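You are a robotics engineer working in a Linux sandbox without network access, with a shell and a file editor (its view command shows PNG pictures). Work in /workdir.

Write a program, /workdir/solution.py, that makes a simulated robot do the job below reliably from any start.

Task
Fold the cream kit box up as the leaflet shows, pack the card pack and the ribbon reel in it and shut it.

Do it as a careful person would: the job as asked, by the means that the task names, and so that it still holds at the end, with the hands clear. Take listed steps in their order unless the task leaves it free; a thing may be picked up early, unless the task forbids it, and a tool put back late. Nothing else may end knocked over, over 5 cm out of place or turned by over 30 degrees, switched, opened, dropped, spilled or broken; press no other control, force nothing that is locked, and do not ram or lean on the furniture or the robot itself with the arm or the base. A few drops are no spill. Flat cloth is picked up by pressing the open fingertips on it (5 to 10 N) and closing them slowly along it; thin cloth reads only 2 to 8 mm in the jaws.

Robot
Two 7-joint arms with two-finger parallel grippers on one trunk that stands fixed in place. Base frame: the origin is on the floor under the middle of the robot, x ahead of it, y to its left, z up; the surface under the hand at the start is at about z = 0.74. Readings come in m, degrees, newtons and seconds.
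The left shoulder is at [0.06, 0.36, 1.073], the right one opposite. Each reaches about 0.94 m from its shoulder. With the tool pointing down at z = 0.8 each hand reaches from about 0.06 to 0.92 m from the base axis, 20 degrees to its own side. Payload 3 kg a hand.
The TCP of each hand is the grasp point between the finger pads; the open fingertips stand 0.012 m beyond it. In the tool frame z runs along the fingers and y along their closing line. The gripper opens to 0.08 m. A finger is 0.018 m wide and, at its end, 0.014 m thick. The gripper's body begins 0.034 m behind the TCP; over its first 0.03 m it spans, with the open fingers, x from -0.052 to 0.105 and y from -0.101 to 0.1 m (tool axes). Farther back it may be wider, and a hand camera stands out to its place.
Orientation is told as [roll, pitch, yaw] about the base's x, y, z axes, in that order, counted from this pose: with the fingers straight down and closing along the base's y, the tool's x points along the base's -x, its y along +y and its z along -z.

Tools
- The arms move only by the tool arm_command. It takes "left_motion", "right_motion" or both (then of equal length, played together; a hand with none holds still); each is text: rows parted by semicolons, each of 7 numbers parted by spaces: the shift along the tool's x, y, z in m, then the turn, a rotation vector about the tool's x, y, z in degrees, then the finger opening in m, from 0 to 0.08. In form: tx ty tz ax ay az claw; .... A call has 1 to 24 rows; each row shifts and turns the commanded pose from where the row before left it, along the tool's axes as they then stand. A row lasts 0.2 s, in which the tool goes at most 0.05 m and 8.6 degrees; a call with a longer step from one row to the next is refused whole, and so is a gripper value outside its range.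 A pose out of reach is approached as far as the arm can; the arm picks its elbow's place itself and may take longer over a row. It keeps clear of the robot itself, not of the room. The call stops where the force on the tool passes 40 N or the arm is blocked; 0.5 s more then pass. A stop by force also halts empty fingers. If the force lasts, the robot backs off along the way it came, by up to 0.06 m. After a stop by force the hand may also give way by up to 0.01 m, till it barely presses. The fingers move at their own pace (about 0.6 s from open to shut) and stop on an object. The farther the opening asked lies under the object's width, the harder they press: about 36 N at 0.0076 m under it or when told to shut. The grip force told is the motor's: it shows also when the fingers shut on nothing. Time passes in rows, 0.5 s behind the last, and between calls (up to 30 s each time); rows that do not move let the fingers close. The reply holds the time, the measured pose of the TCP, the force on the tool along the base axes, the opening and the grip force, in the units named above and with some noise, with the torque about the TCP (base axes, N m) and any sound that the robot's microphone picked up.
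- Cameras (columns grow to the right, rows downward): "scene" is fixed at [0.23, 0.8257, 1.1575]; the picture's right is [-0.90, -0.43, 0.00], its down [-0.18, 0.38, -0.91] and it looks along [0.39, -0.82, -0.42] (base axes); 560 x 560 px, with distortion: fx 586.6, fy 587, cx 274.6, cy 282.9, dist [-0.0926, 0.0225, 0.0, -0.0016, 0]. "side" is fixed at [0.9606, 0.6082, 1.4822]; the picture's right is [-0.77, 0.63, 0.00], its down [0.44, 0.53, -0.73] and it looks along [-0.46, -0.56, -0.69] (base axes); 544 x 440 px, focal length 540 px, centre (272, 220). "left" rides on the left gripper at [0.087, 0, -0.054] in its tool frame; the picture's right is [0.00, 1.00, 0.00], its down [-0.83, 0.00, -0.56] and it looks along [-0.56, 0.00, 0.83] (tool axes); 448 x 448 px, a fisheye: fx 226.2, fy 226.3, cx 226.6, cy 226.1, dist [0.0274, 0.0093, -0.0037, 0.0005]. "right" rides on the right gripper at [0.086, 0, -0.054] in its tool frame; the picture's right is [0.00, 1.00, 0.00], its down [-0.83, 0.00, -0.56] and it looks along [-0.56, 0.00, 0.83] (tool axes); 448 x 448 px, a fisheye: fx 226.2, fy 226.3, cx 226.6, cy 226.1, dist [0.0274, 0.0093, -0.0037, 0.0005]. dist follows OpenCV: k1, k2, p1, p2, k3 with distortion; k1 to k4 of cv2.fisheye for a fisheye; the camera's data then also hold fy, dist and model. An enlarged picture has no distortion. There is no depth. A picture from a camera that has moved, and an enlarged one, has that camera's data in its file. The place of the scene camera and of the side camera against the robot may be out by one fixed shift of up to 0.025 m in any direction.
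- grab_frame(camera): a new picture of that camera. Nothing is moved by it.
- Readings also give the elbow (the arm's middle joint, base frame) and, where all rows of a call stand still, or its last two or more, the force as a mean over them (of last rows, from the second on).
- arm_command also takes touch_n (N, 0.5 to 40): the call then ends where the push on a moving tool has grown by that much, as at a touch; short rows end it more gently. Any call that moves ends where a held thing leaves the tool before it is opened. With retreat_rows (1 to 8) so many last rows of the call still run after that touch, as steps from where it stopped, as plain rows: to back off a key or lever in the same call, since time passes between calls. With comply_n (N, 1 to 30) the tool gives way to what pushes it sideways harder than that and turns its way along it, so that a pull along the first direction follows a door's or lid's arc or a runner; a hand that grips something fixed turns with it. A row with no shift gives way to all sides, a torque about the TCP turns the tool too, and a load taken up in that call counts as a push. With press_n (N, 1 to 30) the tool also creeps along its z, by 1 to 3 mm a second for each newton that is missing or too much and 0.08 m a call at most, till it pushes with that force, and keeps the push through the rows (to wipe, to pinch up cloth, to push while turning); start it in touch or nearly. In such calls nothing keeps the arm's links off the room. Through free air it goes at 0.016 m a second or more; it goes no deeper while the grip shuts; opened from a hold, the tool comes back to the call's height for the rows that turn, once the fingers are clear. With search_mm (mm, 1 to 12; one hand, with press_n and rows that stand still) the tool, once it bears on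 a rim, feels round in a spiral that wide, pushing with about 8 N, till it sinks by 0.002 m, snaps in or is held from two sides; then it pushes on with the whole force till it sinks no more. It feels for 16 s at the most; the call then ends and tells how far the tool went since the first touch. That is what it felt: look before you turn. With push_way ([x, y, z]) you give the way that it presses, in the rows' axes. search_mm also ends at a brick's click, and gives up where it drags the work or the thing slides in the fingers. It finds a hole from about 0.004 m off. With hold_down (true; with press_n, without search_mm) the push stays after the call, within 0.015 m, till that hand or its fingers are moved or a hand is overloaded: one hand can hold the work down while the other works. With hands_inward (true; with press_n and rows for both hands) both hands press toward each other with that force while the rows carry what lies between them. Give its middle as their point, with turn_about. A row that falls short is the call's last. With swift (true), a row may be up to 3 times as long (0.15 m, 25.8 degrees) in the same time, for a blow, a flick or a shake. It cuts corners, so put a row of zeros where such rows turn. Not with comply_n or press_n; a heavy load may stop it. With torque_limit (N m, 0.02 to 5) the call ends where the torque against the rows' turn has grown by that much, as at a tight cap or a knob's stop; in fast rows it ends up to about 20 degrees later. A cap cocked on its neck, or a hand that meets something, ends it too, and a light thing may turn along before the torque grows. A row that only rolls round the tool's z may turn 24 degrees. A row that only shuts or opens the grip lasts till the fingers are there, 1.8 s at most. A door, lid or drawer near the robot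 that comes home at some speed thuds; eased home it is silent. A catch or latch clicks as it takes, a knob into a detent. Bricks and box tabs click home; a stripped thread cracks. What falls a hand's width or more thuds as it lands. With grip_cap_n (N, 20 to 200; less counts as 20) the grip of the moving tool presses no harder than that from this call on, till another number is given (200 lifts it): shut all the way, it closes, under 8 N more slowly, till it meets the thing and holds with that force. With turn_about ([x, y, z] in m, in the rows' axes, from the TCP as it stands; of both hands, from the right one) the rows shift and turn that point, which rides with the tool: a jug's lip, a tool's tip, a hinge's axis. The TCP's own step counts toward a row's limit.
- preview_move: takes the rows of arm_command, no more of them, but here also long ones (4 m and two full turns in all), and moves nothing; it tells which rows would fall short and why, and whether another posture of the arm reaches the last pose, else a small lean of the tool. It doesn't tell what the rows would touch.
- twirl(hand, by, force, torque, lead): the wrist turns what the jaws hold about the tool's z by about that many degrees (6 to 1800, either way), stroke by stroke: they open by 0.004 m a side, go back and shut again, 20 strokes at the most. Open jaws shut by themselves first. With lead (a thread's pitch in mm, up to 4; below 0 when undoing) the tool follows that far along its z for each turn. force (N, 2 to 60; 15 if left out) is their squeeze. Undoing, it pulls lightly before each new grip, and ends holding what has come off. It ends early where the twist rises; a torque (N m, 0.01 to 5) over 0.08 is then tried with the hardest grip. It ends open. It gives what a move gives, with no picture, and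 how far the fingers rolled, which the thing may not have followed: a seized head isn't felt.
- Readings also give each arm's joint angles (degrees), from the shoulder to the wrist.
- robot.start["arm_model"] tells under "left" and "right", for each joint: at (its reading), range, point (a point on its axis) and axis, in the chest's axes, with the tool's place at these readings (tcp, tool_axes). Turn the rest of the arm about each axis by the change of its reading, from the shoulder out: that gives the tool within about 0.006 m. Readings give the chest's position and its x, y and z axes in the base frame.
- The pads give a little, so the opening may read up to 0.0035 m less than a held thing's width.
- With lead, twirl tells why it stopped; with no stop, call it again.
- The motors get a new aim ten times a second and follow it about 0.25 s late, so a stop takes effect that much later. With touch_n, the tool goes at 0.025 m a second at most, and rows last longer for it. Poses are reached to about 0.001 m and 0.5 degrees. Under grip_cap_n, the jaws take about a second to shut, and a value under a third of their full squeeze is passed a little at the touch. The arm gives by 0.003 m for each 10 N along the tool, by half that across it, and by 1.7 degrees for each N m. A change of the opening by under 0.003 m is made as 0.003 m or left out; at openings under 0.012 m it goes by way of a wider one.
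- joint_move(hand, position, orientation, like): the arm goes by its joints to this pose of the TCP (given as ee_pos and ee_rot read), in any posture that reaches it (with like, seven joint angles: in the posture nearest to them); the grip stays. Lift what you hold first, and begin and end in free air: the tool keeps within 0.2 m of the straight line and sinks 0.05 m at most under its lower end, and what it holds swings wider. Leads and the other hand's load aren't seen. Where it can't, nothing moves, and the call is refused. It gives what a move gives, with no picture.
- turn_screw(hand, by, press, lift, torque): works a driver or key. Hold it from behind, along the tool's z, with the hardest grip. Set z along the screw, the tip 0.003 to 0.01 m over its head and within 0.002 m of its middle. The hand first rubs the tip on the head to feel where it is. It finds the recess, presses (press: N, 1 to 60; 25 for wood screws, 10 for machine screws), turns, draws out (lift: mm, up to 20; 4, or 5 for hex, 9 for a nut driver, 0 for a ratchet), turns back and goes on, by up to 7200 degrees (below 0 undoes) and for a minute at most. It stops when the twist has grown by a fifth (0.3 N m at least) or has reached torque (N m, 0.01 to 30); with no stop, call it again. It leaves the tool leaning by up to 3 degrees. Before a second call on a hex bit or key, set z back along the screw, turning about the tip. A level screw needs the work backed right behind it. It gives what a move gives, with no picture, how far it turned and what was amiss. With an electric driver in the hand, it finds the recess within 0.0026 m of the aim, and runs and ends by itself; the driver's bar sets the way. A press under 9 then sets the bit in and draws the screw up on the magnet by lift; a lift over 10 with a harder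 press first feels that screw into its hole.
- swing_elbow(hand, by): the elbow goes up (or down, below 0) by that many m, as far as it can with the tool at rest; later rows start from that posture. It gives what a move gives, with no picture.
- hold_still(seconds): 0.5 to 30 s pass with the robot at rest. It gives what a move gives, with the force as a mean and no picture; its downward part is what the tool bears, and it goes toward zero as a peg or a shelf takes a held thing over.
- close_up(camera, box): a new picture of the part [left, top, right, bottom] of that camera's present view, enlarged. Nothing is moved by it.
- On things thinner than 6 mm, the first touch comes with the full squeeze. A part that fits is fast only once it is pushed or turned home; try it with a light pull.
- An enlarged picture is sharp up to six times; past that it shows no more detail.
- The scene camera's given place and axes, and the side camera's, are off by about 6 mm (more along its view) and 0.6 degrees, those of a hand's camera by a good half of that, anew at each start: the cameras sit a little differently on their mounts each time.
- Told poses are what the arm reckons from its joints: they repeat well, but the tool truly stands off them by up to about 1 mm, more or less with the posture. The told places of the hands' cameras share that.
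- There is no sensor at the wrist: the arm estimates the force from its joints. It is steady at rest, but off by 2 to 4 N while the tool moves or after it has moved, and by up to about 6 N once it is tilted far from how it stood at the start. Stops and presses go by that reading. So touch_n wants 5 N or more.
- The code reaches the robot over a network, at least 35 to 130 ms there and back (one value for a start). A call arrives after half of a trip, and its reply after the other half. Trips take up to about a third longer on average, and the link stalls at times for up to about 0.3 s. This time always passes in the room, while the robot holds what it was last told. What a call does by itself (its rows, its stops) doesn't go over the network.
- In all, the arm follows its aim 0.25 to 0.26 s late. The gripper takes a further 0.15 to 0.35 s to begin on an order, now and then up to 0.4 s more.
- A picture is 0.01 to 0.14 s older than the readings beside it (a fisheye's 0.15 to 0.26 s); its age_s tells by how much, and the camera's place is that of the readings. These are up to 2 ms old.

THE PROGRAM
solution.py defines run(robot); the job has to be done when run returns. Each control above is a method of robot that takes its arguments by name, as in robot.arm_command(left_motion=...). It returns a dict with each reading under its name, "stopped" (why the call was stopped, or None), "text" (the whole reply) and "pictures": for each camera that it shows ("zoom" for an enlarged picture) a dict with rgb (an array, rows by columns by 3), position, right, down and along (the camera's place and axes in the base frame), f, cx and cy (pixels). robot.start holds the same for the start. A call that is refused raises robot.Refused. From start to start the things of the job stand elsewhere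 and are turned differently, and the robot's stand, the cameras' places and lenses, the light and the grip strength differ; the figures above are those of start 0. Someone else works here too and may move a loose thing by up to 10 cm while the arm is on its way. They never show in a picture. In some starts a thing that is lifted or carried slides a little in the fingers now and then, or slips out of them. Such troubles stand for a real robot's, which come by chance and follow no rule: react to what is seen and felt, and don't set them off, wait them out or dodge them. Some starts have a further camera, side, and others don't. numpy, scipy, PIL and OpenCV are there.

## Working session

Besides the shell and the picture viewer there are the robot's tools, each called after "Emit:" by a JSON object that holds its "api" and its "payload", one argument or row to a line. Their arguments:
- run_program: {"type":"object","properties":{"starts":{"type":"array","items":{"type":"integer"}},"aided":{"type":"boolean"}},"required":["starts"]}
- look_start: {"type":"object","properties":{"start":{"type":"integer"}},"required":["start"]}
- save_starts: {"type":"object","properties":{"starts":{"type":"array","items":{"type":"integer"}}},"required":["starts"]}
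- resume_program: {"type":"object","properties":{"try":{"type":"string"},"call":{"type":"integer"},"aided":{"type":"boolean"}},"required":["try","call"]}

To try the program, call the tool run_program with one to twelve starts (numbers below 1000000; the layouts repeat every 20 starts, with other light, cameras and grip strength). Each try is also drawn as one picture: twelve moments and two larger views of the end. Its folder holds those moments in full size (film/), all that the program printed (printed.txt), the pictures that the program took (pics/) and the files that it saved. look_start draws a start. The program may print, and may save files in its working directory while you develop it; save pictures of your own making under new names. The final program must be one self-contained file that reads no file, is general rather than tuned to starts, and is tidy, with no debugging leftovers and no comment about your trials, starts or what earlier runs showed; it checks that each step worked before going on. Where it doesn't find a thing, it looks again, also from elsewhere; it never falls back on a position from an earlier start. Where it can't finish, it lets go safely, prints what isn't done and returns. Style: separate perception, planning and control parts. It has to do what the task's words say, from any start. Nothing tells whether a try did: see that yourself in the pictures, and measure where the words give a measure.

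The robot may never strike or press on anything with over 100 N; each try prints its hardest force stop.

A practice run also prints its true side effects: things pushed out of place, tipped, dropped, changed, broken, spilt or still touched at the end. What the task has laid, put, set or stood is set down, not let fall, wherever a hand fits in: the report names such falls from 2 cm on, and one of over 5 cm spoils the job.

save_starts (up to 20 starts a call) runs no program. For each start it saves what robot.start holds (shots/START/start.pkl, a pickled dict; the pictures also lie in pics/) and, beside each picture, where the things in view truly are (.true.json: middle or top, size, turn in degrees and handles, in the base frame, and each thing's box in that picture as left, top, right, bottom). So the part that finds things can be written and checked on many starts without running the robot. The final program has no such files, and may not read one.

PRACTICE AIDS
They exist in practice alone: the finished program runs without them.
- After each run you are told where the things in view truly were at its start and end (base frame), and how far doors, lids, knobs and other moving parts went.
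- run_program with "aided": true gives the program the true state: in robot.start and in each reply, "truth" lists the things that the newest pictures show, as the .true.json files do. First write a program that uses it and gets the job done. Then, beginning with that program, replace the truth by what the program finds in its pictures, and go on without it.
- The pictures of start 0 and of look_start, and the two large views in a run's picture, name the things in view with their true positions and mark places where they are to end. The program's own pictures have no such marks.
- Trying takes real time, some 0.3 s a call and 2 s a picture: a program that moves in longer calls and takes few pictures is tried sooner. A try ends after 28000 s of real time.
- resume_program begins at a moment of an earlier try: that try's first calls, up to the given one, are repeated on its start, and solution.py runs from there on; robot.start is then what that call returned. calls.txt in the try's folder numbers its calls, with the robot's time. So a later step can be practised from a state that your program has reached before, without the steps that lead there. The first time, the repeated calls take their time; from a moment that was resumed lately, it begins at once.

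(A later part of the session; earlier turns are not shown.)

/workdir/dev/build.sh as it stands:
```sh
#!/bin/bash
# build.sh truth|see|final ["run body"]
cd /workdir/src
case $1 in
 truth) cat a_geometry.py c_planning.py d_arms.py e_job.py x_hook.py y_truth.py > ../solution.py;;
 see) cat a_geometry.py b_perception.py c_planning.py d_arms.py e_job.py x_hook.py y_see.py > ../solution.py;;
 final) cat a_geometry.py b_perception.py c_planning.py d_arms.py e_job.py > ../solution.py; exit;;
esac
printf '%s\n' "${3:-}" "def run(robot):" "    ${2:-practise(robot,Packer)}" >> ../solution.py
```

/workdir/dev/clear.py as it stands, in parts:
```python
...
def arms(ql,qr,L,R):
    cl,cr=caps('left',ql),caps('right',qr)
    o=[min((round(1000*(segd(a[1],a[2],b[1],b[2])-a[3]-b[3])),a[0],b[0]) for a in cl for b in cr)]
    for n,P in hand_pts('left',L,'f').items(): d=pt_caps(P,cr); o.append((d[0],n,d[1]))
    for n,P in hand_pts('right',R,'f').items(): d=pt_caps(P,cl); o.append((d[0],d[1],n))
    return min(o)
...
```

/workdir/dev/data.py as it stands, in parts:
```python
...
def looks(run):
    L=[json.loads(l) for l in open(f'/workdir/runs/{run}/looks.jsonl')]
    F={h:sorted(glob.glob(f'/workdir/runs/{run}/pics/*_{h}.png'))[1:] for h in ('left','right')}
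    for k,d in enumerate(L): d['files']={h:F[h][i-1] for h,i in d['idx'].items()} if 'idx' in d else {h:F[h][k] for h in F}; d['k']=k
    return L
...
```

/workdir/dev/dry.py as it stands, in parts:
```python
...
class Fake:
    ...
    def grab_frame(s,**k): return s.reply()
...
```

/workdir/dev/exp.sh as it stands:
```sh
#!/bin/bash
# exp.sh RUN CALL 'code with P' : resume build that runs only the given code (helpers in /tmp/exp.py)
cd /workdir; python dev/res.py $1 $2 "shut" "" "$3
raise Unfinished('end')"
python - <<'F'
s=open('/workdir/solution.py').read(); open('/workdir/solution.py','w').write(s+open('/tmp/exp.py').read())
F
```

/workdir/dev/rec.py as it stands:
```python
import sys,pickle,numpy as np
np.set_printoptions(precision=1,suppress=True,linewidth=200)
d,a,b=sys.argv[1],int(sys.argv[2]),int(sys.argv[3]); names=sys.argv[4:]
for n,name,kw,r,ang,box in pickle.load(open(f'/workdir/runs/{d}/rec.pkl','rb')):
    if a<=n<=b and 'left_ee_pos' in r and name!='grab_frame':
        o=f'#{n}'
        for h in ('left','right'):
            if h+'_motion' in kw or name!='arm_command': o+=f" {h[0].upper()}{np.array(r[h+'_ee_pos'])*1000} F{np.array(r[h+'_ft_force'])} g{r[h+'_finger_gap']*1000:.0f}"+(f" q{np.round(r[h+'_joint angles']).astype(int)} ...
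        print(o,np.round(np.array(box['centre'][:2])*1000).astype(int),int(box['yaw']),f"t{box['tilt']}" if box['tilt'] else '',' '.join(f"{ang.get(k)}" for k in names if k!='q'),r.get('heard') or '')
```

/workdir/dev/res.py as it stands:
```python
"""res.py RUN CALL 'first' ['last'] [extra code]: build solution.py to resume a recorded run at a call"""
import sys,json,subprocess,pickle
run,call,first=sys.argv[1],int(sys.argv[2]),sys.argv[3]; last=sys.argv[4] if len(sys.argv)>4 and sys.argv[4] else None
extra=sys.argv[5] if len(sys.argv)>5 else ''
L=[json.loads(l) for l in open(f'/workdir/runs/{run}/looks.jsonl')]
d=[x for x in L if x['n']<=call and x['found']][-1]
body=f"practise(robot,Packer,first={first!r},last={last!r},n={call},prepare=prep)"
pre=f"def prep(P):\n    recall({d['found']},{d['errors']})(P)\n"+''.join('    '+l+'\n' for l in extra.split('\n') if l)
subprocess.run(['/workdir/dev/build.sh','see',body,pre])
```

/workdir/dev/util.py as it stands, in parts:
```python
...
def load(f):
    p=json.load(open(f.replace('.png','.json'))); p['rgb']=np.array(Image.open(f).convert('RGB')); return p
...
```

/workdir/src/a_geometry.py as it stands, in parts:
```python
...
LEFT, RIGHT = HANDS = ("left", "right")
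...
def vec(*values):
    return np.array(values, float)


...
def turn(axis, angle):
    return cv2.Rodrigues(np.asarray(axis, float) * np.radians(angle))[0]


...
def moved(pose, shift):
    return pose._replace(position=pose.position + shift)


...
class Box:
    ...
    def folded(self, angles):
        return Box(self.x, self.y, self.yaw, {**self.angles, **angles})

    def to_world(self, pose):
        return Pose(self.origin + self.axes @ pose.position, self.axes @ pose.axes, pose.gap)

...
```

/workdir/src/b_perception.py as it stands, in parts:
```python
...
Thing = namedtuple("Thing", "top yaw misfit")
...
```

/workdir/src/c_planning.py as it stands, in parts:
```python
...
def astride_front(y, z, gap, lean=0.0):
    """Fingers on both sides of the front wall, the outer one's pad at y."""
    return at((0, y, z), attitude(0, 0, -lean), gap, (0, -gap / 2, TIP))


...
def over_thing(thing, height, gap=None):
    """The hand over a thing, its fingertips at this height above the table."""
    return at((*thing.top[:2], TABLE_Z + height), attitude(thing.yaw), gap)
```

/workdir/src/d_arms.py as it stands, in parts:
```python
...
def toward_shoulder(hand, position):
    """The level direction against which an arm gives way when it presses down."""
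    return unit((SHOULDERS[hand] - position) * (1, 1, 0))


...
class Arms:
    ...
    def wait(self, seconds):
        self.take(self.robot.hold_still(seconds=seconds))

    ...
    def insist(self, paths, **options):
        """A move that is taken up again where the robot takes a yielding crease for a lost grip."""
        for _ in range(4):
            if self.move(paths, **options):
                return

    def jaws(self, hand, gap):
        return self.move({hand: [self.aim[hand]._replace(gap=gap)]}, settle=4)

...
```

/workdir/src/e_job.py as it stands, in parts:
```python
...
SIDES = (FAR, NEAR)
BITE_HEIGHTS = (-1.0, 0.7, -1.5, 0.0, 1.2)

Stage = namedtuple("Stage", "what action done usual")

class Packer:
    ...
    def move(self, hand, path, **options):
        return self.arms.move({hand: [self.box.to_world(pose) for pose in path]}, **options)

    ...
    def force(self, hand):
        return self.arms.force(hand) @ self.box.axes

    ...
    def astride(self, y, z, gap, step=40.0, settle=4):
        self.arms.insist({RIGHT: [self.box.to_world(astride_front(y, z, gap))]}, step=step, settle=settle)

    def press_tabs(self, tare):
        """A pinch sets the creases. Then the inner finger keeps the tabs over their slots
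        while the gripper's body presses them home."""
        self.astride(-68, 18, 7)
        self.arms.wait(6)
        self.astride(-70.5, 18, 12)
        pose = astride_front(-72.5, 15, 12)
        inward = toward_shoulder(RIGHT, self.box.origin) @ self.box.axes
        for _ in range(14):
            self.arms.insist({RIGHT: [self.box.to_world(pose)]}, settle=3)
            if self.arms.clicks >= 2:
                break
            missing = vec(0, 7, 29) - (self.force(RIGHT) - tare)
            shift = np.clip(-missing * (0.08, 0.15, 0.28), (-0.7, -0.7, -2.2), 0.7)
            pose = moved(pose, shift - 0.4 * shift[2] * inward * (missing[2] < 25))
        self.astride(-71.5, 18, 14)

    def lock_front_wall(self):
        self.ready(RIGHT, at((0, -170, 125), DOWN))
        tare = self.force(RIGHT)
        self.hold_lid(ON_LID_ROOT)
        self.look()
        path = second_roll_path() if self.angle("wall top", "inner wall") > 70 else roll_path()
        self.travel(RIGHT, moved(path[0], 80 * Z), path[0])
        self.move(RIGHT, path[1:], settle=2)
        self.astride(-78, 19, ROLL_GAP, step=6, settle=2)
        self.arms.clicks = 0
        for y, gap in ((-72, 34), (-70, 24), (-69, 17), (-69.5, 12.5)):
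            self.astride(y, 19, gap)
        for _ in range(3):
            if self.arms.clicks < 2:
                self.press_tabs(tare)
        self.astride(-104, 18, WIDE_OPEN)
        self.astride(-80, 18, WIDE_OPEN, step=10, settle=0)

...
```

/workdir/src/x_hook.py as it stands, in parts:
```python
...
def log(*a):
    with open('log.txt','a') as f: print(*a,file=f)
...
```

```bash
cd /workdir; python - <<'F'
p='src/e_job.py'; s=open(p).read()
a=s.index('    def press_tabs(self, tare):'); b=s.index('    def lock_front_wall')
s=s[:a]+'''    def press_tabs(self, pose, force, tare):
        """The gripper's body presses on the wall's top, with a given force, until both tabs have clicked."""
        inward = toward_shoulder(RIGHT, self.box.origin) @ self.box.axes
        for _ in range(12):
            self.arms.insist({RIGHT: [self.box.to_world(pose)]}, settle=3)
            if self.arms.clicks >= 2:
                return
            missing = force - (self.force(RIGHT) - tare)
            shift = np.clip(-missing * (0.08, 0.15, 0.28), (-0.7, -0.7, -2.2), 0.7)
            pose = moved(pose, shift - 0.4 * shift[2] * inward * (missing[2] < 25))

    def lock_tabs(self, tare):
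        """A pinch brings the tabs over their slots. If the wall's top is too steep to give way in
        the pinch, the inner finger alone guides them."""
        self.astride(-68, 18, 7)
        self.arms.wait(6)
        self.press_tabs(astride_front(-68.5, 15, 7), vec(0, 2, 27), tare)
        if self.arms.clicks < 2:
            self.astride(-70.5, 18, 12)
            self.press_tabs(astride_front(-72.5, 15, 12), vec(0, 7, 29), tare)
        self.astride(-71.5, 18, 14)

'''+s[b:]
s=s.replace("                self.press_tabs(tare)\n","                self.lock_tabs(tare)\n")
s=s.replace("""        self.arms.clicks = 0
        for y, gap""","""        self.arms.clicks, self.box = 0, self.box.folded(SPRUNG_BACK)
        for y, gap""")
s=s.replace('BITE_HEIGHTS = (-1.0, 0.7, -1.5, 0.0, 1.2)\n','BITE_HEIGHTS = (-1.0, 0.7, -1.5, 0.0, 1.2)\nSPRUNG_BACK = {"front wall": 52, "wall top": 47, "inner wall": 65}\n')
open(p,'w').write(s)
F
sed -n 20,40p runs/068_start2/log.txt | cut -c1-200
python dev/res.py 068_start2 311 'roll' 'roll' 'P.box=P.box.folded(SPRUNG_BACK); P.inspect(P.stages()[6].usual)'
```

```text
  #213 look (438.6,95.2,-0.6) fs=91 s0.71 err[-0.7  0.7 -0.2]  
  #228 PARK (438.1,97.0,-1.5) FW=48 s0.86 err[-0.5  1.  -0.4]  
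== #228 t=499 roll the front wall in and lock its tabs
  #313 PARK (437.5,97.5,-1.4) FW=64 nfe=90 fs=86 s0.85 err[-0.4  1.1 -0.3] FW:64/52 WT:-0/47 IW:31/65 
== #313 t=652 roll the front wall in and lock its tabs
  #323 look LOST (438.0,96.6,-1.1) FW=52 WT=47 IW=65 ns=86 nfe=86 nbe=85 fs=86 ffe=85 fbe=84
BLOCKED #323 the box is not where it was ['lock_front_wall:1455', 'look:1204']
  #331 PARK (436.5,98.2,-1.4) FW=66 WT=-2 IW=28 nfe=93 s0.84 err[-0.7  1.3 -0.4] FW:66/51 WT:-2/47 IW:28/65 nfe:93/86 
== #331 t=688 roll the front wall in and lock its tabs
  #341 look LOST (436.9,97.1,-1.0) FW=51 WT=47 IW=65 ns=86 nfe=86 nbe=85 fs=86 ffe=85 fbe=84
BLOCKED #341 the box is not where it was ['lock_front_wall:1455', 'look:1204']
  #349 PARK (435.7,98.7,-1.2) FW=70 WT=-5 IW=24 nfe=100 s0.85 err[-0.6  1.1 -0.3] FW:70/51 WT:-5/47 IW:24/65 nfe:100/86 
== #349 t=723 roll the front wall in and lock its tabs
  #359 look LOST (436.2,97.6,-0.9) FW=51 WT=47 IW=65 ns=86 nfe=86 nbe=85 fs=86 ffe=85 fbe=84
BLOCKED #359 the box is not where it was ['lock_front_wall:1455', 'look:1204']
  #366 PARK (434.4,99.4,-1.1) FW=72 WT=-7 IW=21 nfe=104 ffe=85 s0.88 err[-0.3  1.  -0.3] FW:72/51 WT:-7/47 IW:21/65 nfe:104/86 
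== #366 t=757 roll the front wall in and lock its tabs
  #376 look LOST (435.0,98.6,-0.7) FW=51 WT=47 IW=65 ns=86 nfe=86 nbe=85 fs=86 ffe=85 fbe=84
BLOCKED #376 the box is not where it was ['lock_front_wall:1455', 'look:1204']
  #384 PARK (432.8,100.1,-1.0) ffe=90 s0.88 err[-0.6  1.  -0.3] FW:73/51 WT:-8/47 IW:20/65 nfe:104/86 
FAIL #384 Unfinished('it did not work in 5 attempts') ['carry_out:1635'] 
```

Emit:
{"api": "resume_program", "payload": {
  "try": "068_start2",
  "call": 311,
  "aided": true
}}

```text
start 2: the program ran to its end; ended at 736 s after 46 calls; force stops 0; side effects: none; picture: runs/075_start2/film.png
truly, at the start (base frame, m): cream kit box middle [0.471, 0.112, 0.741], turned 1.0 degrees; card pack middle [0.551, -0.203, 0.756], turned 91.0 degrees; cream kit box inside top [0.471, 0.114, 0.743], turned 1.0 degrees; ribbon reel middle [0.421, -0.198, 0.756], turned 88.0 degrees; leaflet middle [0.712, 0.125, 0.873], turned -90.0 degrees; cream kit box right back ear middle [0.583, 0.206, 0.741], turned to 0.0 degrees (shut 90.0, open 0.0); goods board middle [0.481, -0.2, 0.744], turned 88.0 degrees; cream kit box right lid wing middle [0.571, 0.298, 0.741], turned to 0.0 degrees (shut 90.0, open 0.0); cream kit box right side middle [0.584, 0.114, 0.741], turned to -0.0 degrees (shut 90.0, open 0.0); cream kit box inner wall middle [0.472, -0.04, 0.741], turned to -0.0 degrees (shut 90.0, open 0.0); cream kit box back wall middle [0.47, 0.206, 0.741], turned to -0.0 degrees (shut 90.0, open 0.0); cream kit box lid middle [0.469, 0.294, 0.741], turned to -0.0 degrees (shut 90.0, open 0.0); cream kit box wall top middle [0.472, -0.011, 0.741], turned to -0.0 degrees (shut 90.0, open 0.0); cream kit box front wall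 middle [0.472, 0.019, 0.741], turned to -0.0 degrees (shut 90.0, open 0.0); cream kit box lid flap middle [0.468, 0.377, 0.741], turned to 0.0 degrees (shut 90.0, open 0.0); cream kit box right front ear middle [0.585, 0.021, 0.741], turned to -0.0 degrees (shut 90.0, open 0.0)
truly, at the end (base frame, m): cream kit box middle [0.437, 0.098, 0.742], turned -1.0 degrees; card pack middle [0.551, -0.203, 0.756], turned 91.0 degrees; cream kit box inside top [0.437, 0.099, 0.743], turned -1.0 degrees; ribbon reel middle [0.421, -0.198, 0.756], turned 88.0 degrees; cream kit box wall top middle [0.435, 0.034, 0.795], turned to 79.3 degrees (shut 90.0, open 0.0); cream kit box front wall middle [0.435, 0.031, 0.768], turned to 89.6 degrees (shut 90.0, open 0.0); cream kit box inner wall middle [0.436, 0.038, 0.77], turned to 99.8 degrees (shut 90.0, open 0.0); cream kit box left side middle [0.349, 0.099, 0.768], turned to 88.7 degrees (shut 90.0, open 0.0); cream kit box right side middle [0.524, 0.096, 0.768], turned to 88.7 degrees (shut 90.0, open 0.0); cream kit box lid flap middle [0.441, 0.362, 0.742], turned to 0.1 degrees (shut 90.0, open 0.0); cream kit box lid middle [0.439, 0.279, 0.741], turned to 0.5 degrees (shut 90.0, open 0.0); cream kit box left back ear middle [0.38, 0.164, 0.769], turned to 84.5 degrees (shut 90.0, open 0.0); cream kit box right back ear middle [0.495, 0.163, 0.769], turned to 84.2 degrees (shut 90.0, open 0.0); cream kit box right lid wing middle [0.541, 0.28, 0.742], turned to 0.5 degrees (shut 90.0, open 0.0); cream kit box left lid wing middle [0.338, 0.284, 0.742], turned to 0.5 degrees (shut 90.0, open 0.0); goods board middle [0.481, -0.2, 0.744], turned 88.0 degrees
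truly, parts that move: cream kit box right back ear turns from 90 (shut) to 0 (open) degrees: 0 at the start, 0 to 84.6 on the way, 84.2 at the end; cream kit box right lid wing turns from 90 (shut) to 0 (open) degrees: 0 at the start, 0 to 0.5 on the way, 0.5 at the end; cream kit box right side turns from 90 (shut) to 0 (open) degrees: -0 at the start, -0 to 88.7 on the way, 88.7 at the end; cream kit box inner wall turns from 90 (shut) to 0 (open) degrees: -0 at the start, -0 to 110.8 on the way, 99.8 at the end; cream kit box back wall turns from 90 (shut) to 0 (open) degrees: -0 at the start, -2.2 to 1.5 on the way, -0.7 at the end; cream kit box lid turns from 90 (shut) to 0 (open) degrees: -0 at the start, -0 to 2.6 on the way, 0.5 at the end; cream kit box wall top turns from 90 (shut) to 0 (open) degrees: -0 at the start, -0 to 80.3 on the way, 79.3 at the end; cream kit box front wall turns from 90 (shut) to 0 (open) degrees: -0 at the start, -0 to 90.3 on the way, 89.6 at the end
```

```bash
cd /workdir; cat runs/075_start2/log.txt | cut -c1-200;  python dev/rec.py 075_start2 311 400 'front wall' 'wall top' 'inner wall' | grep -v ' L\[' | cut -c1-120 | head -40
```

```text
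  #315 PARK (437.5,97.6,-1.5) FW=52 WT=41 IW=72 ns=86 nfe=90 nbe=85 fs=86 ffe=84 fbe=85 s0.90 err[-0.4  1.2 -0.4] WT:41/47 IW:72/65 
== #315 t=652 roll the front wall in and lock its tabs
  #324 look (437.1,98.6,-1.4)  s0.73 err[-0.8  2.  -0.5]  
   #331 ! stopped in row 5 (right hand): the held thing left the tool; the commanded pose is now the measured one
   #342 ! heard: click, click
  #357 PARK (436.0,98.7,-1.3) FW=89 WT=94 IW=92 ns=88 fs=89 ffe=90 s0.93 err[-0.3  1.2 -0.4] WT:94/79 IW:92/100 
== #357 end (436.3,97.5,-0.9) FW=90 WT=79 IW=100 ns=89 nfe=90 nbe=84 fs=89 ffe=90 fbe=84
#316 R[432.9 -72.5 877.3] F[0.2 0.6 0.3] g80 [438  96] -1  51.5 47.1 64.6 
#325 R[434.6  21.4 790.7] F[0.9 0.9 1.6] g80 [438  97] -1  51.5 47.1 64.6 
#326 R[435.3  47.9 798.8] F[-0.1 -2.   0. ] g44 [438  97] -1 t2 85.0 50.4 68.2 
#327 R[435.6  42.7 771.7] F[0.8 2.  2.4] g44 [438  97] -1  87.8 59.7 85.6 
#328 R[435.9  43.4 771.4] F[1.1 1.2 2. ] g34 [438  97] -1  88.1 60.6 88.9 
#329 R[435.6  40.4 771.7] F[-0.1 -6.1  5.1] g23 [438  97] -1  90.3 64.8 94.9 
#330 R[435.5  37.2 772.1] F[-0.1 -2.9  0.7] g17 [438  97] -1  89.3 69.6 98.6 
#331 R[435.4  35.2 771.8] F[-1.3  0.7  2.4] g12 [438  97] -1  89.6 70.2 104.4 
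#332 R[435.4  35.  771.8] F[0.7 0.6 2.3] g12 [438  97] -1  89.6 70.1 104.9 
#333 R[435.5  33.5 771.5] F[-1.5 -1.1  6.7] g9 [438  97] -1  89.9 71.6 108.5 
#335 R[435.6  33.6 771.5] F[-1.  -1.2 11.1] g9 [438  97] -1  89.9 71.7 108.5 
#336 R[435.6  33.6 770.4] F[-1.3  0.6 14.8] g9 [438  97] -1  89.8 73.5 106.7 
#337 R[435.7  33.6 768.8] F[ 0.2  2.2 14.5] g9 [438  97] -1  89.8 74.4 105.8 
#338 R[435.5  33.5 767.1] F[ 1.8  3.2 14.7] g9 [438  97] -1  89.8 75.4 104.9 
#339 R[435.2  33.4 765.7] F[ 2.4  7.1 14.4] g9 [438  97] -1  89.7 76.2 104.1 
#340 R[434.8  33.5 763.1] F[ 3.3  4.9 14.3] g9 [438  97] -1  89.7 76.9 103.4 
#341 R[434.8  33.5 762.9] F[ 2.4  5.7 17.2] g9 [438  97] -1  89.7 77.8 102.6 
#342 R[434.8  33.5 762.6] F[ 1.1  4.1 22. ] g9 [438  97] -1  89.6 80.3 100.1 click, click
#343 R[435.4  33.9 769.9] F[ 0.2 -0.1 -1.2] g14 [438  97] -1  89.6 79.3 99.8 
#344 R[436.2  34.3 770.5] F[-0.7 -0.4 -0.2] g80 [438  97] -1  89.6 79.3 99.8 
#345 R[436.4  58.  769.7] F[ 0.  -1.8 -0.7] g80 [438  97] -1  89.6 79.3 99.8 
#346 R[436.1  58.8 855.3] F[ 0.4 -0.2 -0.9] g80 [438  97] -1  89.6 79.3 99.8 
```

```bash
cd /workdir; cat runs/071_start3/log.txt | cut -c1-200; grep -n "pack the" -A14 runs/068_start3/log.txt | cut -c1-200 | tail -42; sed -n '470,490p' runs/068_start3/calls.txt | cut -c1-200
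```

```text
before reel [452. 154. 764.] tilt 33 in tool [-46.9  99.8  26.3] gap 70.0 F [ 0.7 -2.  -0.3] z 789.9
shut reel [452. 154. 764.] tilt 33 in tool [-46.8  99.8  26.3] gap 42.8 F [ 0.5 -2.1 -0.4] z 789.9
lifted reel [452. 154. 764.] tilt 33 in tool [-46.5 100.1  47.1] gap 42.8 F [ 0.7 -1.4 -1.3] z 810.7
set reel [452. 154. 764.] tilt 33 in tool [-47.  134.8  45.8] gap 42.8 F [ 1.8 -1.3  2.2] z 809.0
hard reel [441. 136. 763.] tilt 29 in tool [-35.8 116.1  46.7] gap 0.0 F [0.6 0.3 3.1] z 809.1
open reel [441. 161. 762.] tilt 26 in tool [-35.7 141.7  47.6] gap 59.8 F [-0.1  0.7  3.3] z 808.6
pressed reel [441. 161. 762.] tilt 26 in tool [-35.8 141.   47.5] gap 59.8 F [ 0.3 -1.4  9.5] z 807.3
wide reel [442. 164. 762.] tilt 26 in tool [-37.1 144.   49.5] gap 79.9 F [ 0.3 -1.   2. ] z 808.3
x10 reel [449. 165. 761.] tilt 26 in tool [-36.5 142.7  50.4] gap 79.9 F [-3.3 -0.1 11.3] z 808.2
up reel [449. 164. 761.] tilt 26 in tool [-34.9 144.6  55.1] gap 79.9 F [ 1.2 -0.5 -0.7] z 815.5
FAIL #501 Unfinished('end') ['prep:1758'] 
   (472.0,133.5,8.1) FW=90 WT=79 IW=100 BW=41 ns=89 nfe=90 nbe=86 nw=88 fs=89 ffe=90 fbe=85 fw=89 
   [4.1, -18.0, -2.0, 155.9, -1.0, 42.3, -61.9] [46.8, 22.0, -0.2, 132.9, 1.0, 25.0, 44.6] [-2.3, 0.2, -0.5] [1.2, -0.5, -0.7]
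39-  #438 card r380 [ 514.1 -160.   764. ] yaw9 m0.01 err[2.1 1.  0. ] -1 tilt0
40-  #441 card r130 [ 514.2 -160.1  764. ] yaw10 m0.02 err[2.2 0.9 0. ] 0 tilt0
41-  #447 card r60 [492.9 122.9 824.2] yaw94 m0.15 err[-0.1  1.9 -0.8] -1 tilt1
42-  #458 PARK (467.9,116.3,5.3)  s0.92 err[ 0.8 -0.5  0.2]  
43-  #458 card r70 [489.8 119.9 759. ] yaw96 m0.05 err[-0.2 -0.1  0. ] 1 tilt0
44:== #458 t=931 pack the ribbon reel
45-  #460 ribb r380 [ 385.2 -177.   764. ] yaw0 m0.03 err[ 2.2 -1.   0. ] -7 tilt0
46-  #462 ribb r130 [ 385.3 -176.1  764. ] yaw0 m0.04 err[ 2.3 -0.1  0. ] -7 tilt0
47-   #467 ! stopped in row 8 (right hand): the held thing left the tool; the commanded pose is now the measured one
48-BLOCKED #467 the thing has slipped out ['<lambda>:1595', 'pack:1558', 'carry:1542']
49-  #472 PARK (468.0,116.4,5.3)  s0.93 err[ 0.8 -0.4  0.2]  
50:== #472 t=954 pack the ribbon reel
51-  #474 ribb r380 [ 408.6 -119.8  764. ] yaw0 m0.03 err[1.6 0.2 0. ] -14 tilt0
52-  #476 ribb r130 [ 408.4 -119.7  764. ] yaw0 m0.04 err[1.4 0.3 0. ] -14 tilt0
53-  #482 ribb r60 [425.1 116.6 824.3] yaw0 m0.04 err[2.1 0.6 0.3] -19 tilt0
54-  #492 PARK (467.8,116.8,5.3)  s0.80 err[ 0.6 -0.2  0.2]  
55-  #492 ribb r70 [478.1 172.1 759. ] yaw0 m0.17 err[ -15.9  164.1 -146. ] 71 tilt3
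56:== #492 t=991 pack the ribbon reel
57-  #494 ribb r380 None None
58-  #496 ribb r380 [ 865.4 -314.8  764. ] yaw0 m0.06 err[ 272.4 -117.8 -196. ] -14 tilt20
59-   #497 ! stopped in row 9 (right hand): the force on the tool passed its limit at 40 N (the readings are from after the stop); the commanded pose is now the measured one
60-BLOCKED #497 stopped in row 9 (right hand): the force on the tool passed  ['<lambda>:1595', 'pack:1546', 'seek:1524']
61-  #505 PARK (467.9,116.7,5.3)  s0.80 err[ 0.7 -0.3  0.2]  
62-  #505 ribb r70 [477.8 172.5 759. ] yaw0 m0.20 err[ -16.2  165.5 -147. ] 71 tilt3
63:== #505 t=1012 pack the ribbon reel
64-  #507 ribb r380 None None
65-  #509 ribb r380 [ 863.1 -314.   764. ] yaw0 m0.14 err[ 270.1 -118.  -195. ] -14 tilt20
66-   #510 ! topped in row 10 (right hand): the force on the tool passed its limit at 41 N (the readings are from after the stop); the commanded pose is now the measured one
67-BLOCKED #510 stopped in row 10 (right hand): the force on the tool passed ['<lambda>:1595', 'pack:1546', 'seek:1524']
68-  #518 PARK (468.0,116.6,5.3)  s0.80 err[ 0.8 -0.3  0.2]  
69-  #518 ribb r70 [477.7 171.6 759. ] yaw0 m0.15 err[ -16.3  164.6 -145. ] 70 tilt3
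70:== #518 t=1032 pack the ribbon reel
71-  #520 ribb r380 None None
72-  #522 ribb r380 None None
73-  #524 ribb r380 None None
74-  #526 ribb r380 None None
75-BLOCKED #526 the ribbon reel is out of sight ['<lambda>:1595', 'pack:1546', 'seek:1529']
76-  #530 PARK (468.0,116.7,5.3)  s0.81 err[ 0.7 -0.3  0.2]  
77-  #530 ribb r70 [476.7 171.8 759. ] yaw0 m0.18 err[ -17.3  164.8 -146. ] 70 tilt3
78-FAIL #530 Unfinished('it did not work in 5 attempts') ['carry_out:1635'] 
79-   (467.3,117.0,5.1) FW=90 WT=79 IW=100 BW=42 ns=89 nfe=90 nbe=86 nw=88 fs=89 ffe=90 fbe=86 fw=89 
80-   [4.1, -18.1, -1.9, 156.1, -1.4, 41.9, -61.6] [38.4, 14.2, 3.0, 125.7, -0.9, 40.2, -53.5] [-2.4, -0.6, 0.6] [0.9, 0.6, 0.1]
470 954.1 s arm_command
471 954.6 s grab_frame
472 954.7 s grab_frame
473 958.8 s arm_command
474 958.8 s grab_frame
475 960.9 s arm_command
476 961.2 s grab_frame
477 962.5 s arm_command
478 965.5 s arm_command
479 966.4 s arm_command
480 968.2 s arm_command
481 971.8 s arm_command
482 971.8 s grab_frame
483 972.9 s arm_command
484 978.8 s arm_command
485 980.1 s arm_command
486 981.9 s arm_command
487 984.1 s arm_command
488 985.5 s arm_command
489 989.1 s arm_command
490 990.8 s joint_move
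```

```bash
cd /workdir; python - <<'F'
import pickle,numpy as np
np.set_printoptions(precision=1,suppress=True)
for n,name,kw,r,ang,box in pickle.load(open('/workdir/runs/068_start3/rec.pkl','rb')):
    if (440<=n<=450 or 462<=n<=489) and name=='arm_command' and 'right_motion' in kw: print(n,np.array(r['right_ee_pos'])*1000,r['right_ee_rot'],'F',r['right_ft_force'],'gap',round(r['right_finger_gap']*1000,1),'ask',kw['right_motion'].split()[-1],'grip',r['right_gripper_force'],r.get('heard'),(r['stopped'] or '')[:40])
F
cat runs/069_start3/log.txt runs/070_start3/log.txt | cut -c1-170; python - <<'F'
import json
for l in open('/workdir/runs/068_start3/looks.jsonl'):
    d=json.loads(l)
    if d['n'] in (462,476,482): print(d['n'],d['things']['ribbon reel'],d['things']['goods board'])
F
```

```text
442 [ 514.2 -160.   784.7] [0.1, 0.1, 10.1] F [2.0, -1.5, 0.3] gap 72.8 ask 0.073000 grip 0.1 None 
443 [ 515.1 -159.7  760.5] [0.1, 0.1, 10.1] F [1.2, -1.2, 2.1] gap 72.8 ask 0.073000 grip 0.0 None stopped in row 11 (right hand): the forc
444 [ 513.3 -160.8  766.5] [0.1, 0.1, 10.1] F [0.7, 0.3, -0.4] gap 72.8 ask 0.073000 grip 0.0 None 
445 [ 513.3 -160.7  766.5] [-0.1, -0.3, 10.0] F [0.7, -0.5, -0.8] gap 53.0 ask 0.046000 grip 31.8 None 
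446 [493.  122.3 827.2] [-0.6, 0.2, 94.9] F [1.7, -0.5, -0.5] gap 53.0 ask 0.046000 grip 31.0 None 
448 [491.4 121.4 828.2] [0.1, -0.1, 94.9] F [0.3, -0.8, -0.7] gap 53.0 ask 0.046000 grip 31.4 None 
449 [490.7 120.9 767.8] [0.1, -0.1, 95.4] F [-0.2, -0.5, 0.7] gap 53.0 ask 0.046000 grip 31.6 None 
450 [491.3 121.4 761.6] [0.1, -0.2, 95.4] F [0.0, -2.1, 1.9] gap 53.0 ask 0.046000 grip 32.1 None stopped in row 4 (right hand): the force
463 [ 385.  -175.7  784.1] [0.1, -0.2, 0.0] F [-0.1, -2.1, -0.5] gap 70.0 ask 0.070000 grip 0.0 None 
464 [ 385.9 -175.6  760.3] [0.1, -0.2, 0.0] F [0.7, -1.0, 0.5] gap 70.0 ask 0.070000 grip 0.2 None stopped in row 12 (right hand): the forc
465 [ 385.  -175.9  767.2] [-0.1, 0.2, 0.0] F [1.5, 0.2, 0.4] gap 70.0 ask 0.070000 grip 0.1 None 
466 [ 385.  -176.   767.1] [-0.1, 0.2, 0.0] F [1.6, 0.2, 0.3] gap 50.3 ask 0.043000 grip 32.3 None 
467 [428.  -56.9 793.6] [-0.3, 0.2, 4.0] F [-0.5, -1.5, 1.4] gap 42.2 ask 0.043000 grip 0.0 None stopped in row 8 (right hand): the held 
468 [427.9 -56.2 854.4] [-0.3, 0.1, 4.0] F [-0.6, -0.2, -1.6] gap 42.2 ask 0.043000 grip 0.0 None 
469 [458.1 -19.2 912.5] [-0.3, 0.2, 4.0] F [-0.6, -0.8, 0.5] gap 42.2 ask 0.043000 grip 0.0 None 
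470 [478.4   7.3 912.4] [-0.2, -0.1, 95.3] F [1.1, -1.2, -0.4] gap 79.9 ask 0.080000 grip 0.0 None 
473 [ 490.6 -130.8  964.4] [0.3, 20.1, 0.3] F [1.6, 0.7, 0.5] gap 79.9 ask 0.080000 grip 0.1 None 
475 [ 407.7 -119.2  822.6] [-0.1, -0.1, -0.2] F [0.1, -2.1, -0.2] gap 70.0 ask 0.070000 grip 0.1 None 
477 [ 407.9 -120.4  783.8] [-0.1, -0.1, 0.3] F [1.5, -0.8, 0.6] gap 70.0 ask 0.070000 grip 0.0 None 
478 [ 408.7 -119.4  760.3] [0.1, 0.0, -0.1] F [-0.4, -1.6, 1.7] gap 70.0 ask 0.070000 grip 0.0 None stopped in row 12 (right hand): the forc
479 [ 408.6 -119.6  766.8] [0.2, 0.1, -0.1] F [0.6, -0.2, 0.1] gap 70.0 ask 0.070000 grip 0.1 None 
480 [ 408.6 -119.6  766.7] [0.2, 0.1, -0.1] F [0.5, -0.3, 0.1] gap 49.3 ask 0.043000 grip 30.7 None 
481 [424.8 116.6 827.3] [0.0, 0.2, 5.2] F [0.4, -0.7, -0.6] gap 49.3 ask 0.043000 grip 30.8 None 
483 [426.3 115.9 828.4] [0.0, 0.2, 5.2] F [0.4, -0.1, -1.3] gap 49.3 ask 0.043000 grip 31.3 None 
484 [425.8 115.9 768. ] [-0.3, -0.2, 5.6] F [0.1, 0.0, 1.2] gap 48.6 ask 0.043000 grip 24.0 None 
485 [426.3 115.7 764.9] [-0.3, -0.2, 5.6] F [1.4, -0.8, 1.5] gap 48.6 ask 0.043000 grip 24.0 None stopped in row 4 (right hand): the force
486 [426.3 115.8 765. ] [-0.3, -0.2, 5.6] F [1.1, -0.6, 1.1] gap 59.5 ask 0.060000 grip 0.1 None 
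487 [425.5 115.9 854.5] [-0.2, -0.3, 5.6] F [-0.7, -1.9, -1.0] gap 59.5 ask 0.060000 grip 0.0 None 
488 [456.9  49.6 911.6] [-0.1, -0.1, 5.6] F [0.3, 0.3, -0.8] gap 59.5 ask 0.060000 grip 0.2 None 
489 [478.    7.9 911.4] [-0.1, 0.1, 95.1] F [0.3, -0.6, 0.0] gap 79.6 ask 0.080000 grip 0.0 None 
seat reel [424. 115. 752.] tilt 2 in tool [ 2.2 -0.4 12.6] gap 48.6 F [ 1.4 -0.8  1.5] z 764.6
open reel [425. 110. 751.] tilt 1 in tool [ 1.7 -5.6 13.7] gap 59.5 F [ 1.2 -0.5  1.2] z 764.7
up12 reel [425. 109. 762.] tilt 2 in tool [ 2.1 -6.4 14.5] gap 59.5 F [ 1.8 -2.4 -0.8] z 776.5
down reel [425. 109. 751.] tilt 1 in tool [ 2.3 -6.4 13.8] gap 59.5 F [ 1.  -0.6  1. ] z 764.8
down4 reel [426. 110. 751.] tilt 0 in tool [ 1.6 -5.9 13.6] gap 59.8 F [-0.4 -2.7  8.6] z 764.5
up12 reel [425. 109. 762.] tilt 2 in tool [ 2.  -6.4 14.5] gap 59.5 F [ 0.8 -0.9  0.3] z 776.5
FAIL #501 Unfinished('end') ['prep:1754'] 
   (467.2,117.0,5.1) FW=90 WT=79 IW=100 BW=42 ns=89 nfe=90 nbe=86 nw=88 fs=89 ffe=90 fbe=86 
   [4.1, -18.0, -2.1, 155.9, -1.0, 42.3, -61.9] [51.5, 36.3, 0.9, 114.6, -1.8, 29.2, 48.2] [-4.0, -0.7, 0.0] [0.8, -0.9, 0.3]
hover reel [ 383. -176.  756.] tilt 0 in tool [ 2.   1.  66.1] gap 70.0 F [ 0.3 -1.5 -1.1] z 822.1
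h1 z0.5 ask43 gap50.7 f40 off-0.2 tilt0
h2 z2.5 ask43 gap50.3 f32 off0.3 tilt0
h3 z2.5 ask43 gap50.3 f32 off-0.6 tilt0
h4 z4.2 ask43 gap50.3 f32 off0.3 tilt0
h5 z5.6 ask43 gap50.3 f32 off0.0 tilt0
h6 z5.5 ask43 gap50.3 f32 off0.0 tilt0
h7 z7.4 ask43 gap50.3 f32 off0.3 tilt0
h8 z7.4 ask43 gap50.3 f32 off-0.3 tilt0
h8.5 z8.5 ask43 gap50.3 f31 off0.0 tilt0
h9 z9.2 ask43 gap50.3 f32 off-0.4 tilt0
h9.5 z9.7 ask43 gap50.3 f32 off-0.6 tilt0
h10 z9.7 ask43 gap50.3 f32 off0.4 tilt0
h11 z11.4 ask43 gap50.3 f32 off-0.2 tilt0
h12 z11.9 ask43 gap50.3 f32 off-0.2 tilt0
h13 z13.1 ask43 gap50.3 f32 off-0.3 tilt0
FAIL #525 Unfinished('end') ['prep:1751'] 
   (467.1,116.8,5.0) FW=90 WT=79 IW=100 BW=42 nfe=90 nbe=86 nw=88 fbe=86 fw=89 
   [4.1, -17.9, -2.0, 155.8, -1.0, 42.2, -61.9] [33.9, 16.0, -2.6, 158.7, 7.4, 5.3, 24.1] [-2.1, -0.9, -0.2] [0.3, -1.2, -0.9]
462 {'name': 'ribbon reel', 'centre': [0.383, -0.176, 0.756], 'size': [0.052, 0.052, 0.016], 'yaw': 97.0, 'tilt': 0, 'foot_top_z': [0.748, 0.764], 'n': 462} {'name': 'goods board', 'centre': [0.443, -0.169, 0.744], 'size': [0.12, 0.3, 0.008], 'yaw': 97.0, 'tilt': 0, 'foot_top_z': [0.74, 0.748], 'n': 462}
476 {'name': 'ribbon reel', 'centre': [0.407, -0.12, 0.756], 'size': [0.052, 0.052, 0.016], 'yaw': 104.0, 'tilt': 0, 'foot_top_z': [0.748, 0.764], 'n': 476} {'name': 'goods board', 'centre': [0.443, -0.169, 0.744], 'size': [0.12, 0.3, 0.008], 'yaw': 97.0, 'tilt': 0, 'foot_top_z': [0.74, 0.748], 'n': 476}
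482 {'name': 'ribbon reel', 'centre': [0.423, 0.116, 0.816], 'size': [0.052, 0.052, 0.016], 'yaw': 109.0, 'tilt': 0, 'foot_top_z': [0.808, 0.825], 'n': 482} {'name': 'goods board', 'centre': [0.443, -0.169, 0.744], 'size': [0.12, 0.3, 0.008], 'yaw': 97.0, 'tilt': 0, 'foot_top_z': [0.74, 0.748], 'n': 480}
```

```bash
cd /workdir; cat > /tmp/exp.py <<'F'
def where(P,tag):
    REC.grab_frame(camera='right'); t=REC.T['ribbon reel']; h=P.arms.pose(RIGHT); o=(vec(*t['centre'])*1000-h.position)@h.axes
    log(tag,'reel',vec(*t['centre'])*1000,'tilt',t['tilt'],'in tool',o,'gap',round(h.gap,1),'F',P.arms.force(RIGHT),'z',round(h.position[2],1)); return o
def up(P,v,**k): P.arms.move({RIGHT:[moved(P.arms.aim[RIGHT],vec(*v))]},settle=2,**k)
def spin(P,v,**k):
    a=P.arms.aim[RIGHT]; P.arms.move({RIGHT:[a._replace(axes=a.axes@turn(vec(*v),1))]},settle=2,**k)
def scan(P,hs,gap=43):
    out=[]
    for h in hs:
        t=REC.T['ribbon reel']; th=Thing(vec(*t['centre'])*1000,0.0,0)
        P.arms.move({RIGHT:[over_thing(th,8+h+8,66.0),over_thing(th,8+h,66.0)]},step=5,settle=3); z=P.arms.pose(RIGHT).position[2]-760
        P.arms.jaws(RIGHT,gap); P.arms.wait(1); g=P.arms.pose(RIGHT).gap; f=REC.last['right_gripper_force']
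        P.arms.jaws(RIGHT,66); out.append(f'{z:.1f}:{g:.1f}/{f:.0f}')
        if g<49.9:
            log(' '.join(out)); out=[]
            o=where(P,'low')
            if abs(o[1])>4:
                s=np.sign(o[1]); up(P,(0,0,-4),step=2); where(P,'pressed'); up(P,(0,6*s,0),step=2); o=where(P,'dragged'); up(P,(0,-6*s,4),step=2); o=where(P,'back')
                if abs(o[1])>5:
                    spin(P,(6,0,0)); where(P,'tilt+'); spin(P,(-12,0,0)); where(P,'tilt-'); spin(P,(6,0,0)); o=where(P,'level')
                if abs(o[1])>5: return
    log(' '.join(out))
F
dev/exp.sh 068_start3 462 'scan(P,np.arange(4,12.5,0.17))'
```

```text
(no output)
```

Emit:
{"api": "resume_program", "payload": {
  "try": "068_start3",
  "call": 462,
  "aided": true
}}

```text
start 3: the program ran to its end; ended at 969 s after 24 calls; force stops 0; side effects: kitbox ribbon is still touched; picture: runs/076_start3/film.png
truly, at the start (base frame, m): cream kit box middle [0.403, 0.16, 0.741], turned -19.0 degrees; card pack middle [0.512, -0.161, 0.756], turned 100.0 degrees; cream kit box inside top [0.404, 0.161, 0.743], turned -19.0 degrees; ribbon reel middle [0.383, -0.176, 0.756], turned 97.0 degrees; goods board middle [0.443, -0.169, 0.744], turned 97.0 degrees; cream kit box right back ear middle [0.541, 0.21, 0.741], turned to 0.0 degrees (shut 90.0, open 0.0); cream kit box right lid wing middle [0.56, 0.3, 0.741], turned to 0.0 degrees (shut 90.0, open 0.0); leaflet middle [0.76, 0.166, 0.873], turned -82.0 degrees; cream kit box back wall middle [0.434, 0.248, 0.741], turned to -0.0 degrees (shut 90.0, open 0.0); cream kit box right side middle [0.51, 0.122, 0.741], turned to -0.0 degrees (shut 90.0, open 0.0); cream kit box lid middle [0.463, 0.331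, 0.741], turned to -0.0 degrees (shut 90.0, open 0.0); cream kit box right front ear middle [0.48, 0.035, 0.741], turned to -0.0 degrees (shut 90.0, open 0.0); cream kit box lid flap middle [0.491, 0.41, 0.741], turned to 0.0 degrees (shut 90.0, open 0.0); cream kit box inner wall middle [0.353, 0.016, 0.741], turned to -0.0 degrees (shut 90.0, open 0.0); cream kit box left back ear middle [0.327, 0.284, 0.741], turned to 0.0 degrees (shut 90.0, open 0.0); cream kit box left lid wing middle [0.368, 0.367, 0.741], turned to 0.0 degrees (shut 90.0, open 0.0)
truly, at the end (base frame, m): cream kit box middle [0.467, 0.117, 0.741], turned 5.0 degrees; card pack middle [0.49, 0.12, 0.751], turned -175.0 degrees; cream kit box inside top [0.467, 0.119, 0.743], turned 5.0 degrees; ribbon reel middle [0.383, -0.168, 0.757], turned 97.0 degrees; goods board middle [0.443, -0.17, 0.744], turned 97.0 degrees; cream kit box lid flap middle [0.448, 0.33, 0.874], turned to -0.1 degrees (shut 90.0, open 0.0); cream kit box lid middle [0.454, 0.268, 0.818], turned to -0.0 degrees (shut 90.0, open 0.0); cream kit box left lid wing middle [0.373, 0.25, 0.835], turned to 88.3 degrees (shut 90.0, open 0.0); cream kit box right lid wing middle [0.537, 0.265, 0.835], turned to 88.8 degrees (shut 90.0, open 0.0); cream kit box front wall middle [0.473, 0.05, 0.768], turned to 89.6 degrees (shut 90.0, open 0.0); cream kit box back wall middle [0.46, 0.203, 0.759], turned to 42.0 degrees (shut 90.0, open 0.0); cream kit box wall top middle [0.473, 0.054, 0.795], turned to 79.0 degrees (shut 90.0, open 0.0); cream kit box inner wall middle [0.473, 0.057, 0.77], turned to 100.1 degrees (shut 90.0, open 0.0); cream kit box right back ear middle [0.519, 0.187, 0.769], turned to 85.5 degrees (shut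 90.0, open 0.0); cream kit box left back ear middle [0.404, 0.177, 0.769], turned to 86.2 degrees (shut 90.0, open 0.0); cream kit box right front ear middle [0.531, 0.059, 0.769], turned to 89.6 degrees (shut 90.0, open 0.0)
truly, parts that move: cream kit box right back ear turns from 90 (shut) to 0 (open) degrees: 0 at the start, 0 to 85.5 on the way, 85.5 at the end; cream kit box right lid wing turns from 90 (shut) to 0 (open) degrees: 0 at the start, 0 to 88.8 on the way, 88.8 at the end; cream kit box back wall turns from 90 (shut) to 0 (open) degrees: -0 at the start, -0 to 42 on the way, 42 at the end; cream kit box right side turns from 90 (shut) to 0 (open) degrees: -0 at the start, -0 to -0 on the way, -0 at the end; cream kit box lid turns from 90 (shut) to 0 (open) degrees: -0 at the start, -0 to -0 on the way, -0 at the end; cream kit box right front ear turns from 90 (shut) to 0 (open) degrees: -0 at the start, -0 to 89.6 on the way, 89.6 at the end; cream kit box lid flap turns from 90 (shut) to 0 (open) degrees: 0 at the start, -0.1 to 0 on the way, -0.1 at the end; cream kit box inner wall turns from 90 (shut) to 0 (open) degrees: -0 at the start, -0 to 100.1 on the way, 100.1 at the end
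```

```bash
cd /workdir; cat runs/076_start3/log.txt | cut -c1-1200
```

```text
3.7:50.3/32 3.9:49.6/25
low reel [ 383. -168.  756.] tilt 0 in tool [-0.4  8.1  7.9] gap 65.6 F [ 0.1 -0.8 -0.7] z 763.9
pressed reel [ 384. -167.  757.] tilt 4 in tool [-0.7  7.8  6.3] gap 65.6 F [-1.8 -1.1  8.7] z 763.2
dragged reel [ 384. -162.  765.] tilt 23 in tool [-0.5  7.7 -2.6] gap 65.6 F [-0.5 -1.1  6.1] z 762.3
back reel [ 384. -167.  756.] tilt 1 in tool [-0.7  8.7  7.8] gap 65.6 F [ 0.3 -0.2  0. ] z 763.8
tilt+ reel [ 384. -168.  757.] tilt 3 in tool [-0.5  7.9  9.2] gap 65.6 F [-0.9 -0.4  7.4] z 766.9
tilt- reel [ 383. -167.  758.] tilt 5 in tool [-0.1  7.9  7.6] gap 65.6 F [-0.1 -0.5  3.7] z 764.8
level reel [ 383. -168.  757.] tilt 1 in tool [-0.1  8.3  7. ] gap 65.6 F [-1.3 -1.9  1.6] z 764.0
FAIL #485 Unfinished('end') ['prep:1755'] 
   (467.1,116.8,5.0) FW=90 WT=79 IW=100 BW=42 nfe=90 nbe=86 nw=88 ffe=90 fbe=86 fw=89 
   [4.1, -18.0, -2.1, 155.9, -1.0, 42.2, -61.9] [38.4, 18.1, -4.5, 157.8, 17.5, 4.2, 17.0] [-2.3, -1.6, 0.7] [-1.3, -1.9, 1.6]
```

```bash
cd /workdir; cat runs/076_start3/calls.txt | sed -n '462,476p' | tr '\n' ';'; cat >> /tmp/exp.py <<'F'
def free(P):
    def ok(tag): return abs(where(P,tag)[1])<5
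    where(P,'start')
    P.arms.jaws(RIGHT,0); where(P,'hard'); P.arms.jaws(RIGHT,66)
    if ok('open'): return
    P.arms.jaws(RIGHT,0); up(P,(0,0,-3),step=1); where(P,'hard down'); up(P,(0,0,-3),step=1); where(P,'hard down'); P.arms.jaws(RIGHT,66); up(P,(0,0,6),step=2)
    if ok('open'): return
    up(P,(0,0,-4),step=2); up(P,(8,0,0),step=2); where(P,'x'); up(P,(8,0,0),step=2); where(P,'x'); up(P,(0,0,4),step=2)
    if ok('x up'): return
    up(P,(0,0,-4),step=2); spin(P,(0,0,25)); where(P,'z'); spin(P,(0,0,-25)); up(P,(0,0,4),step=2)
    if ok('z up'): return
    for k in range(3): up(P,(0,0,-3),step=1); where(P,'down')
    up(P,(0,0,9),step=2); ok('up')
F
dev/exp.sh 076_start3 472 'free(P)' 2>&1 | tail -1; python dev/res.py 068_start3 462 shut '' "free(P)
raise Unfinished('end')"; cat /tmp/exp.py >> solution.py
```

```text
462 938.1 s grab_frame;463 938.2 s grab_frame;464 938.3 s grab_frame;465 942.0 s arm_command;466 944.2 s arm_command;467 945.8 s hold_still;468 947.6 s arm_command;469 949.5 s arm_command;470 955.9 s arm_command;471 957.5 s hold_still;472 959.5 s arm_command;473 959.5 s grab_frame;474 960.9 s arm_command;475 961.0 s grab_frame;476 962.6 s arm_command;FileNotFoundError: [Errno 2] No such file or directory: '/workdir/runs/076_start3/looks.jsonl'
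```

Emit:
{"api": "resume_program", "payload": {
  "try": "076_start3",
  "call": 472,
  "aided": true
}}

```text
start 3: the program ran to its end; ended at 994 s after 37 calls; force stops 0; side effects: kitbox ribbon is still touched; picture: runs/077_start3/film.png
truly, at the start (base frame, m): cream kit box middle [0.403, 0.16, 0.741], turned -19.0 degrees; card pack middle [0.512, -0.161, 0.756], turned 100.0 degrees; cream kit box inside top [0.404, 0.161, 0.743], turned -19.0 degrees; ribbon reel middle [0.383, -0.176, 0.756], turned 97.0 degrees; goods board middle [0.443, -0.169, 0.744], turned 97.0 degrees; cream kit box right back ear middle [0.541, 0.21, 0.741], turned to 0.0 degrees (shut 90.0, open 0.0); cream kit box right lid wing middle [0.56, 0.3, 0.741], turned to 0.0 degrees (shut 90.0, open 0.0); leaflet middle [0.76, 0.166, 0.873], turned -82.0 degrees; cream kit box back wall middle [0.434, 0.248, 0.741], turned to -0.0 degrees (shut 90.0, open 0.0); cream kit box right side middle [0.51, 0.122, 0.741], turned to -0.0 degrees (shut 90.0, open 0.0); cream kit box lid middle [0.463, 0.331, 0.741], turned to -0.0 degrees (shut 90.0, open 0.0); cream kit box right front ear middle [0.48, 0.035, 0.741], turned to -0.0 degrees (shut 90.0, open 0.0); cream kit box lid flap middle [0.491, 0.41, 0.741], turned to 0.0 degrees (shut 90.0, open 0.0); cream kit box inner wall middle [0.353, 0.016, 0.741], turned to -0.0 degrees (shut 90.0, open 0.0); cream kit box left back ear middle [0.327, 0.284, 0.741], turned to 0.0 degrees (shut 90.0, open 0.0); cream kit box left lid wing middle [0.368, 0.367, 0.741], turned to 0.0 degrees (shut 90.0, open 0.0)
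truly, at the end (base frame, m): cream kit box middle [0.467, 0.117, 0.741], turned 5.0 degrees; card pack middle [0.49, 0.12, 0.751], turned -175.0 degrees; cream kit box inside top [0.467, 0.119, 0.743], turned 5.0 degrees; ribbon reel middle [0.399, -0.166, 0.758], turned 97.0 degrees; goods board middle [0.455, -0.17, 0.744], turned 97.0 degrees; cream kit box lid flap middle [0.448, 0.33, 0.874], turned to -0.1 degrees (shut 90.0, open 0.0); cream kit box lid middle [0.454, 0.268, 0.818], turned to -0.0 degrees (shut 90.0, open 0.0); cream kit box left lid wing middle [0.373, 0.25, 0.835], turned to 88.3 degrees (shut 90.0, open 0.0); cream kit box right lid wing middle [0.537, 0.265, 0.835], turned to 88.8 degrees (shut 90.0, open 0.0); cream kit box front wall middle [0.473, 0.05, 0.768], turned to 89.6 degrees (shut 90.0, open 0.0); cream kit box wall top middle [0.473, 0.054, 0.795], turned to 79.0 degrees (shut 90.0, open 0.0); cream kit box inner wall middle [0.473, 0.057, 0.77], turned to 100.1 degrees (shut 90.0, open 0.0); cream kit box back wall middle [0.46, 0.203, 0.759], turned to 42.0 degrees (shut 90.0, open 0.0); cream kit box right back ear middle [0.519, 0.187, 0.769], turned to 85.5 degrees (shut 90.0, open 0.0); cream kit box left back ear middle [0.404, 0.177, 0.769], turned to 86.2 degrees (shut 90.0, open 0.0); cream kit box right front ear middle [0.531, 0.059, 0.769], turned to 89.6 degrees (shut 90.0, open 0.0)
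truly, parts that move: cream kit box right back ear turns from 90 (shut) to 0 (open) degrees: 0 at the start, 0 to 85.5 on the way, 85.5 at the end; cream kit box right lid wing turns from 90 (shut) to 0 (open) degrees: 0 at the start, 0 to 88.8 on the way, 88.8 at the end; cream kit box back wall turns from 90 (shut) to 0 (open) degrees: -0 at the start, -0 to 42 on the way, 42 at the end; cream kit box right side turns from 90 (shut) to 0 (open) degrees: -0 at the start, -0 to -0 on the way, -0 at the end; cream kit box lid turns from 90 (shut) to 0 (open) degrees: -0 at the start, -0 to -0 on the way, -0 at the end; cream kit box right front ear turns from 90 (shut) to 0 (open) degrees: -0 at the start, -0 to 89.6 on the way, 89.6 at the end; cream kit box lid flap turns from 90 (shut) to 0 (open) degrees: 0 at the start, -0.1 to 0 on the way, -0.1 at the end; cream kit box inner wall turns from 90 (shut) to 0 (open) degrees: -0 at the start, -0 to 100.1 on the way, 100.1 at the end
```

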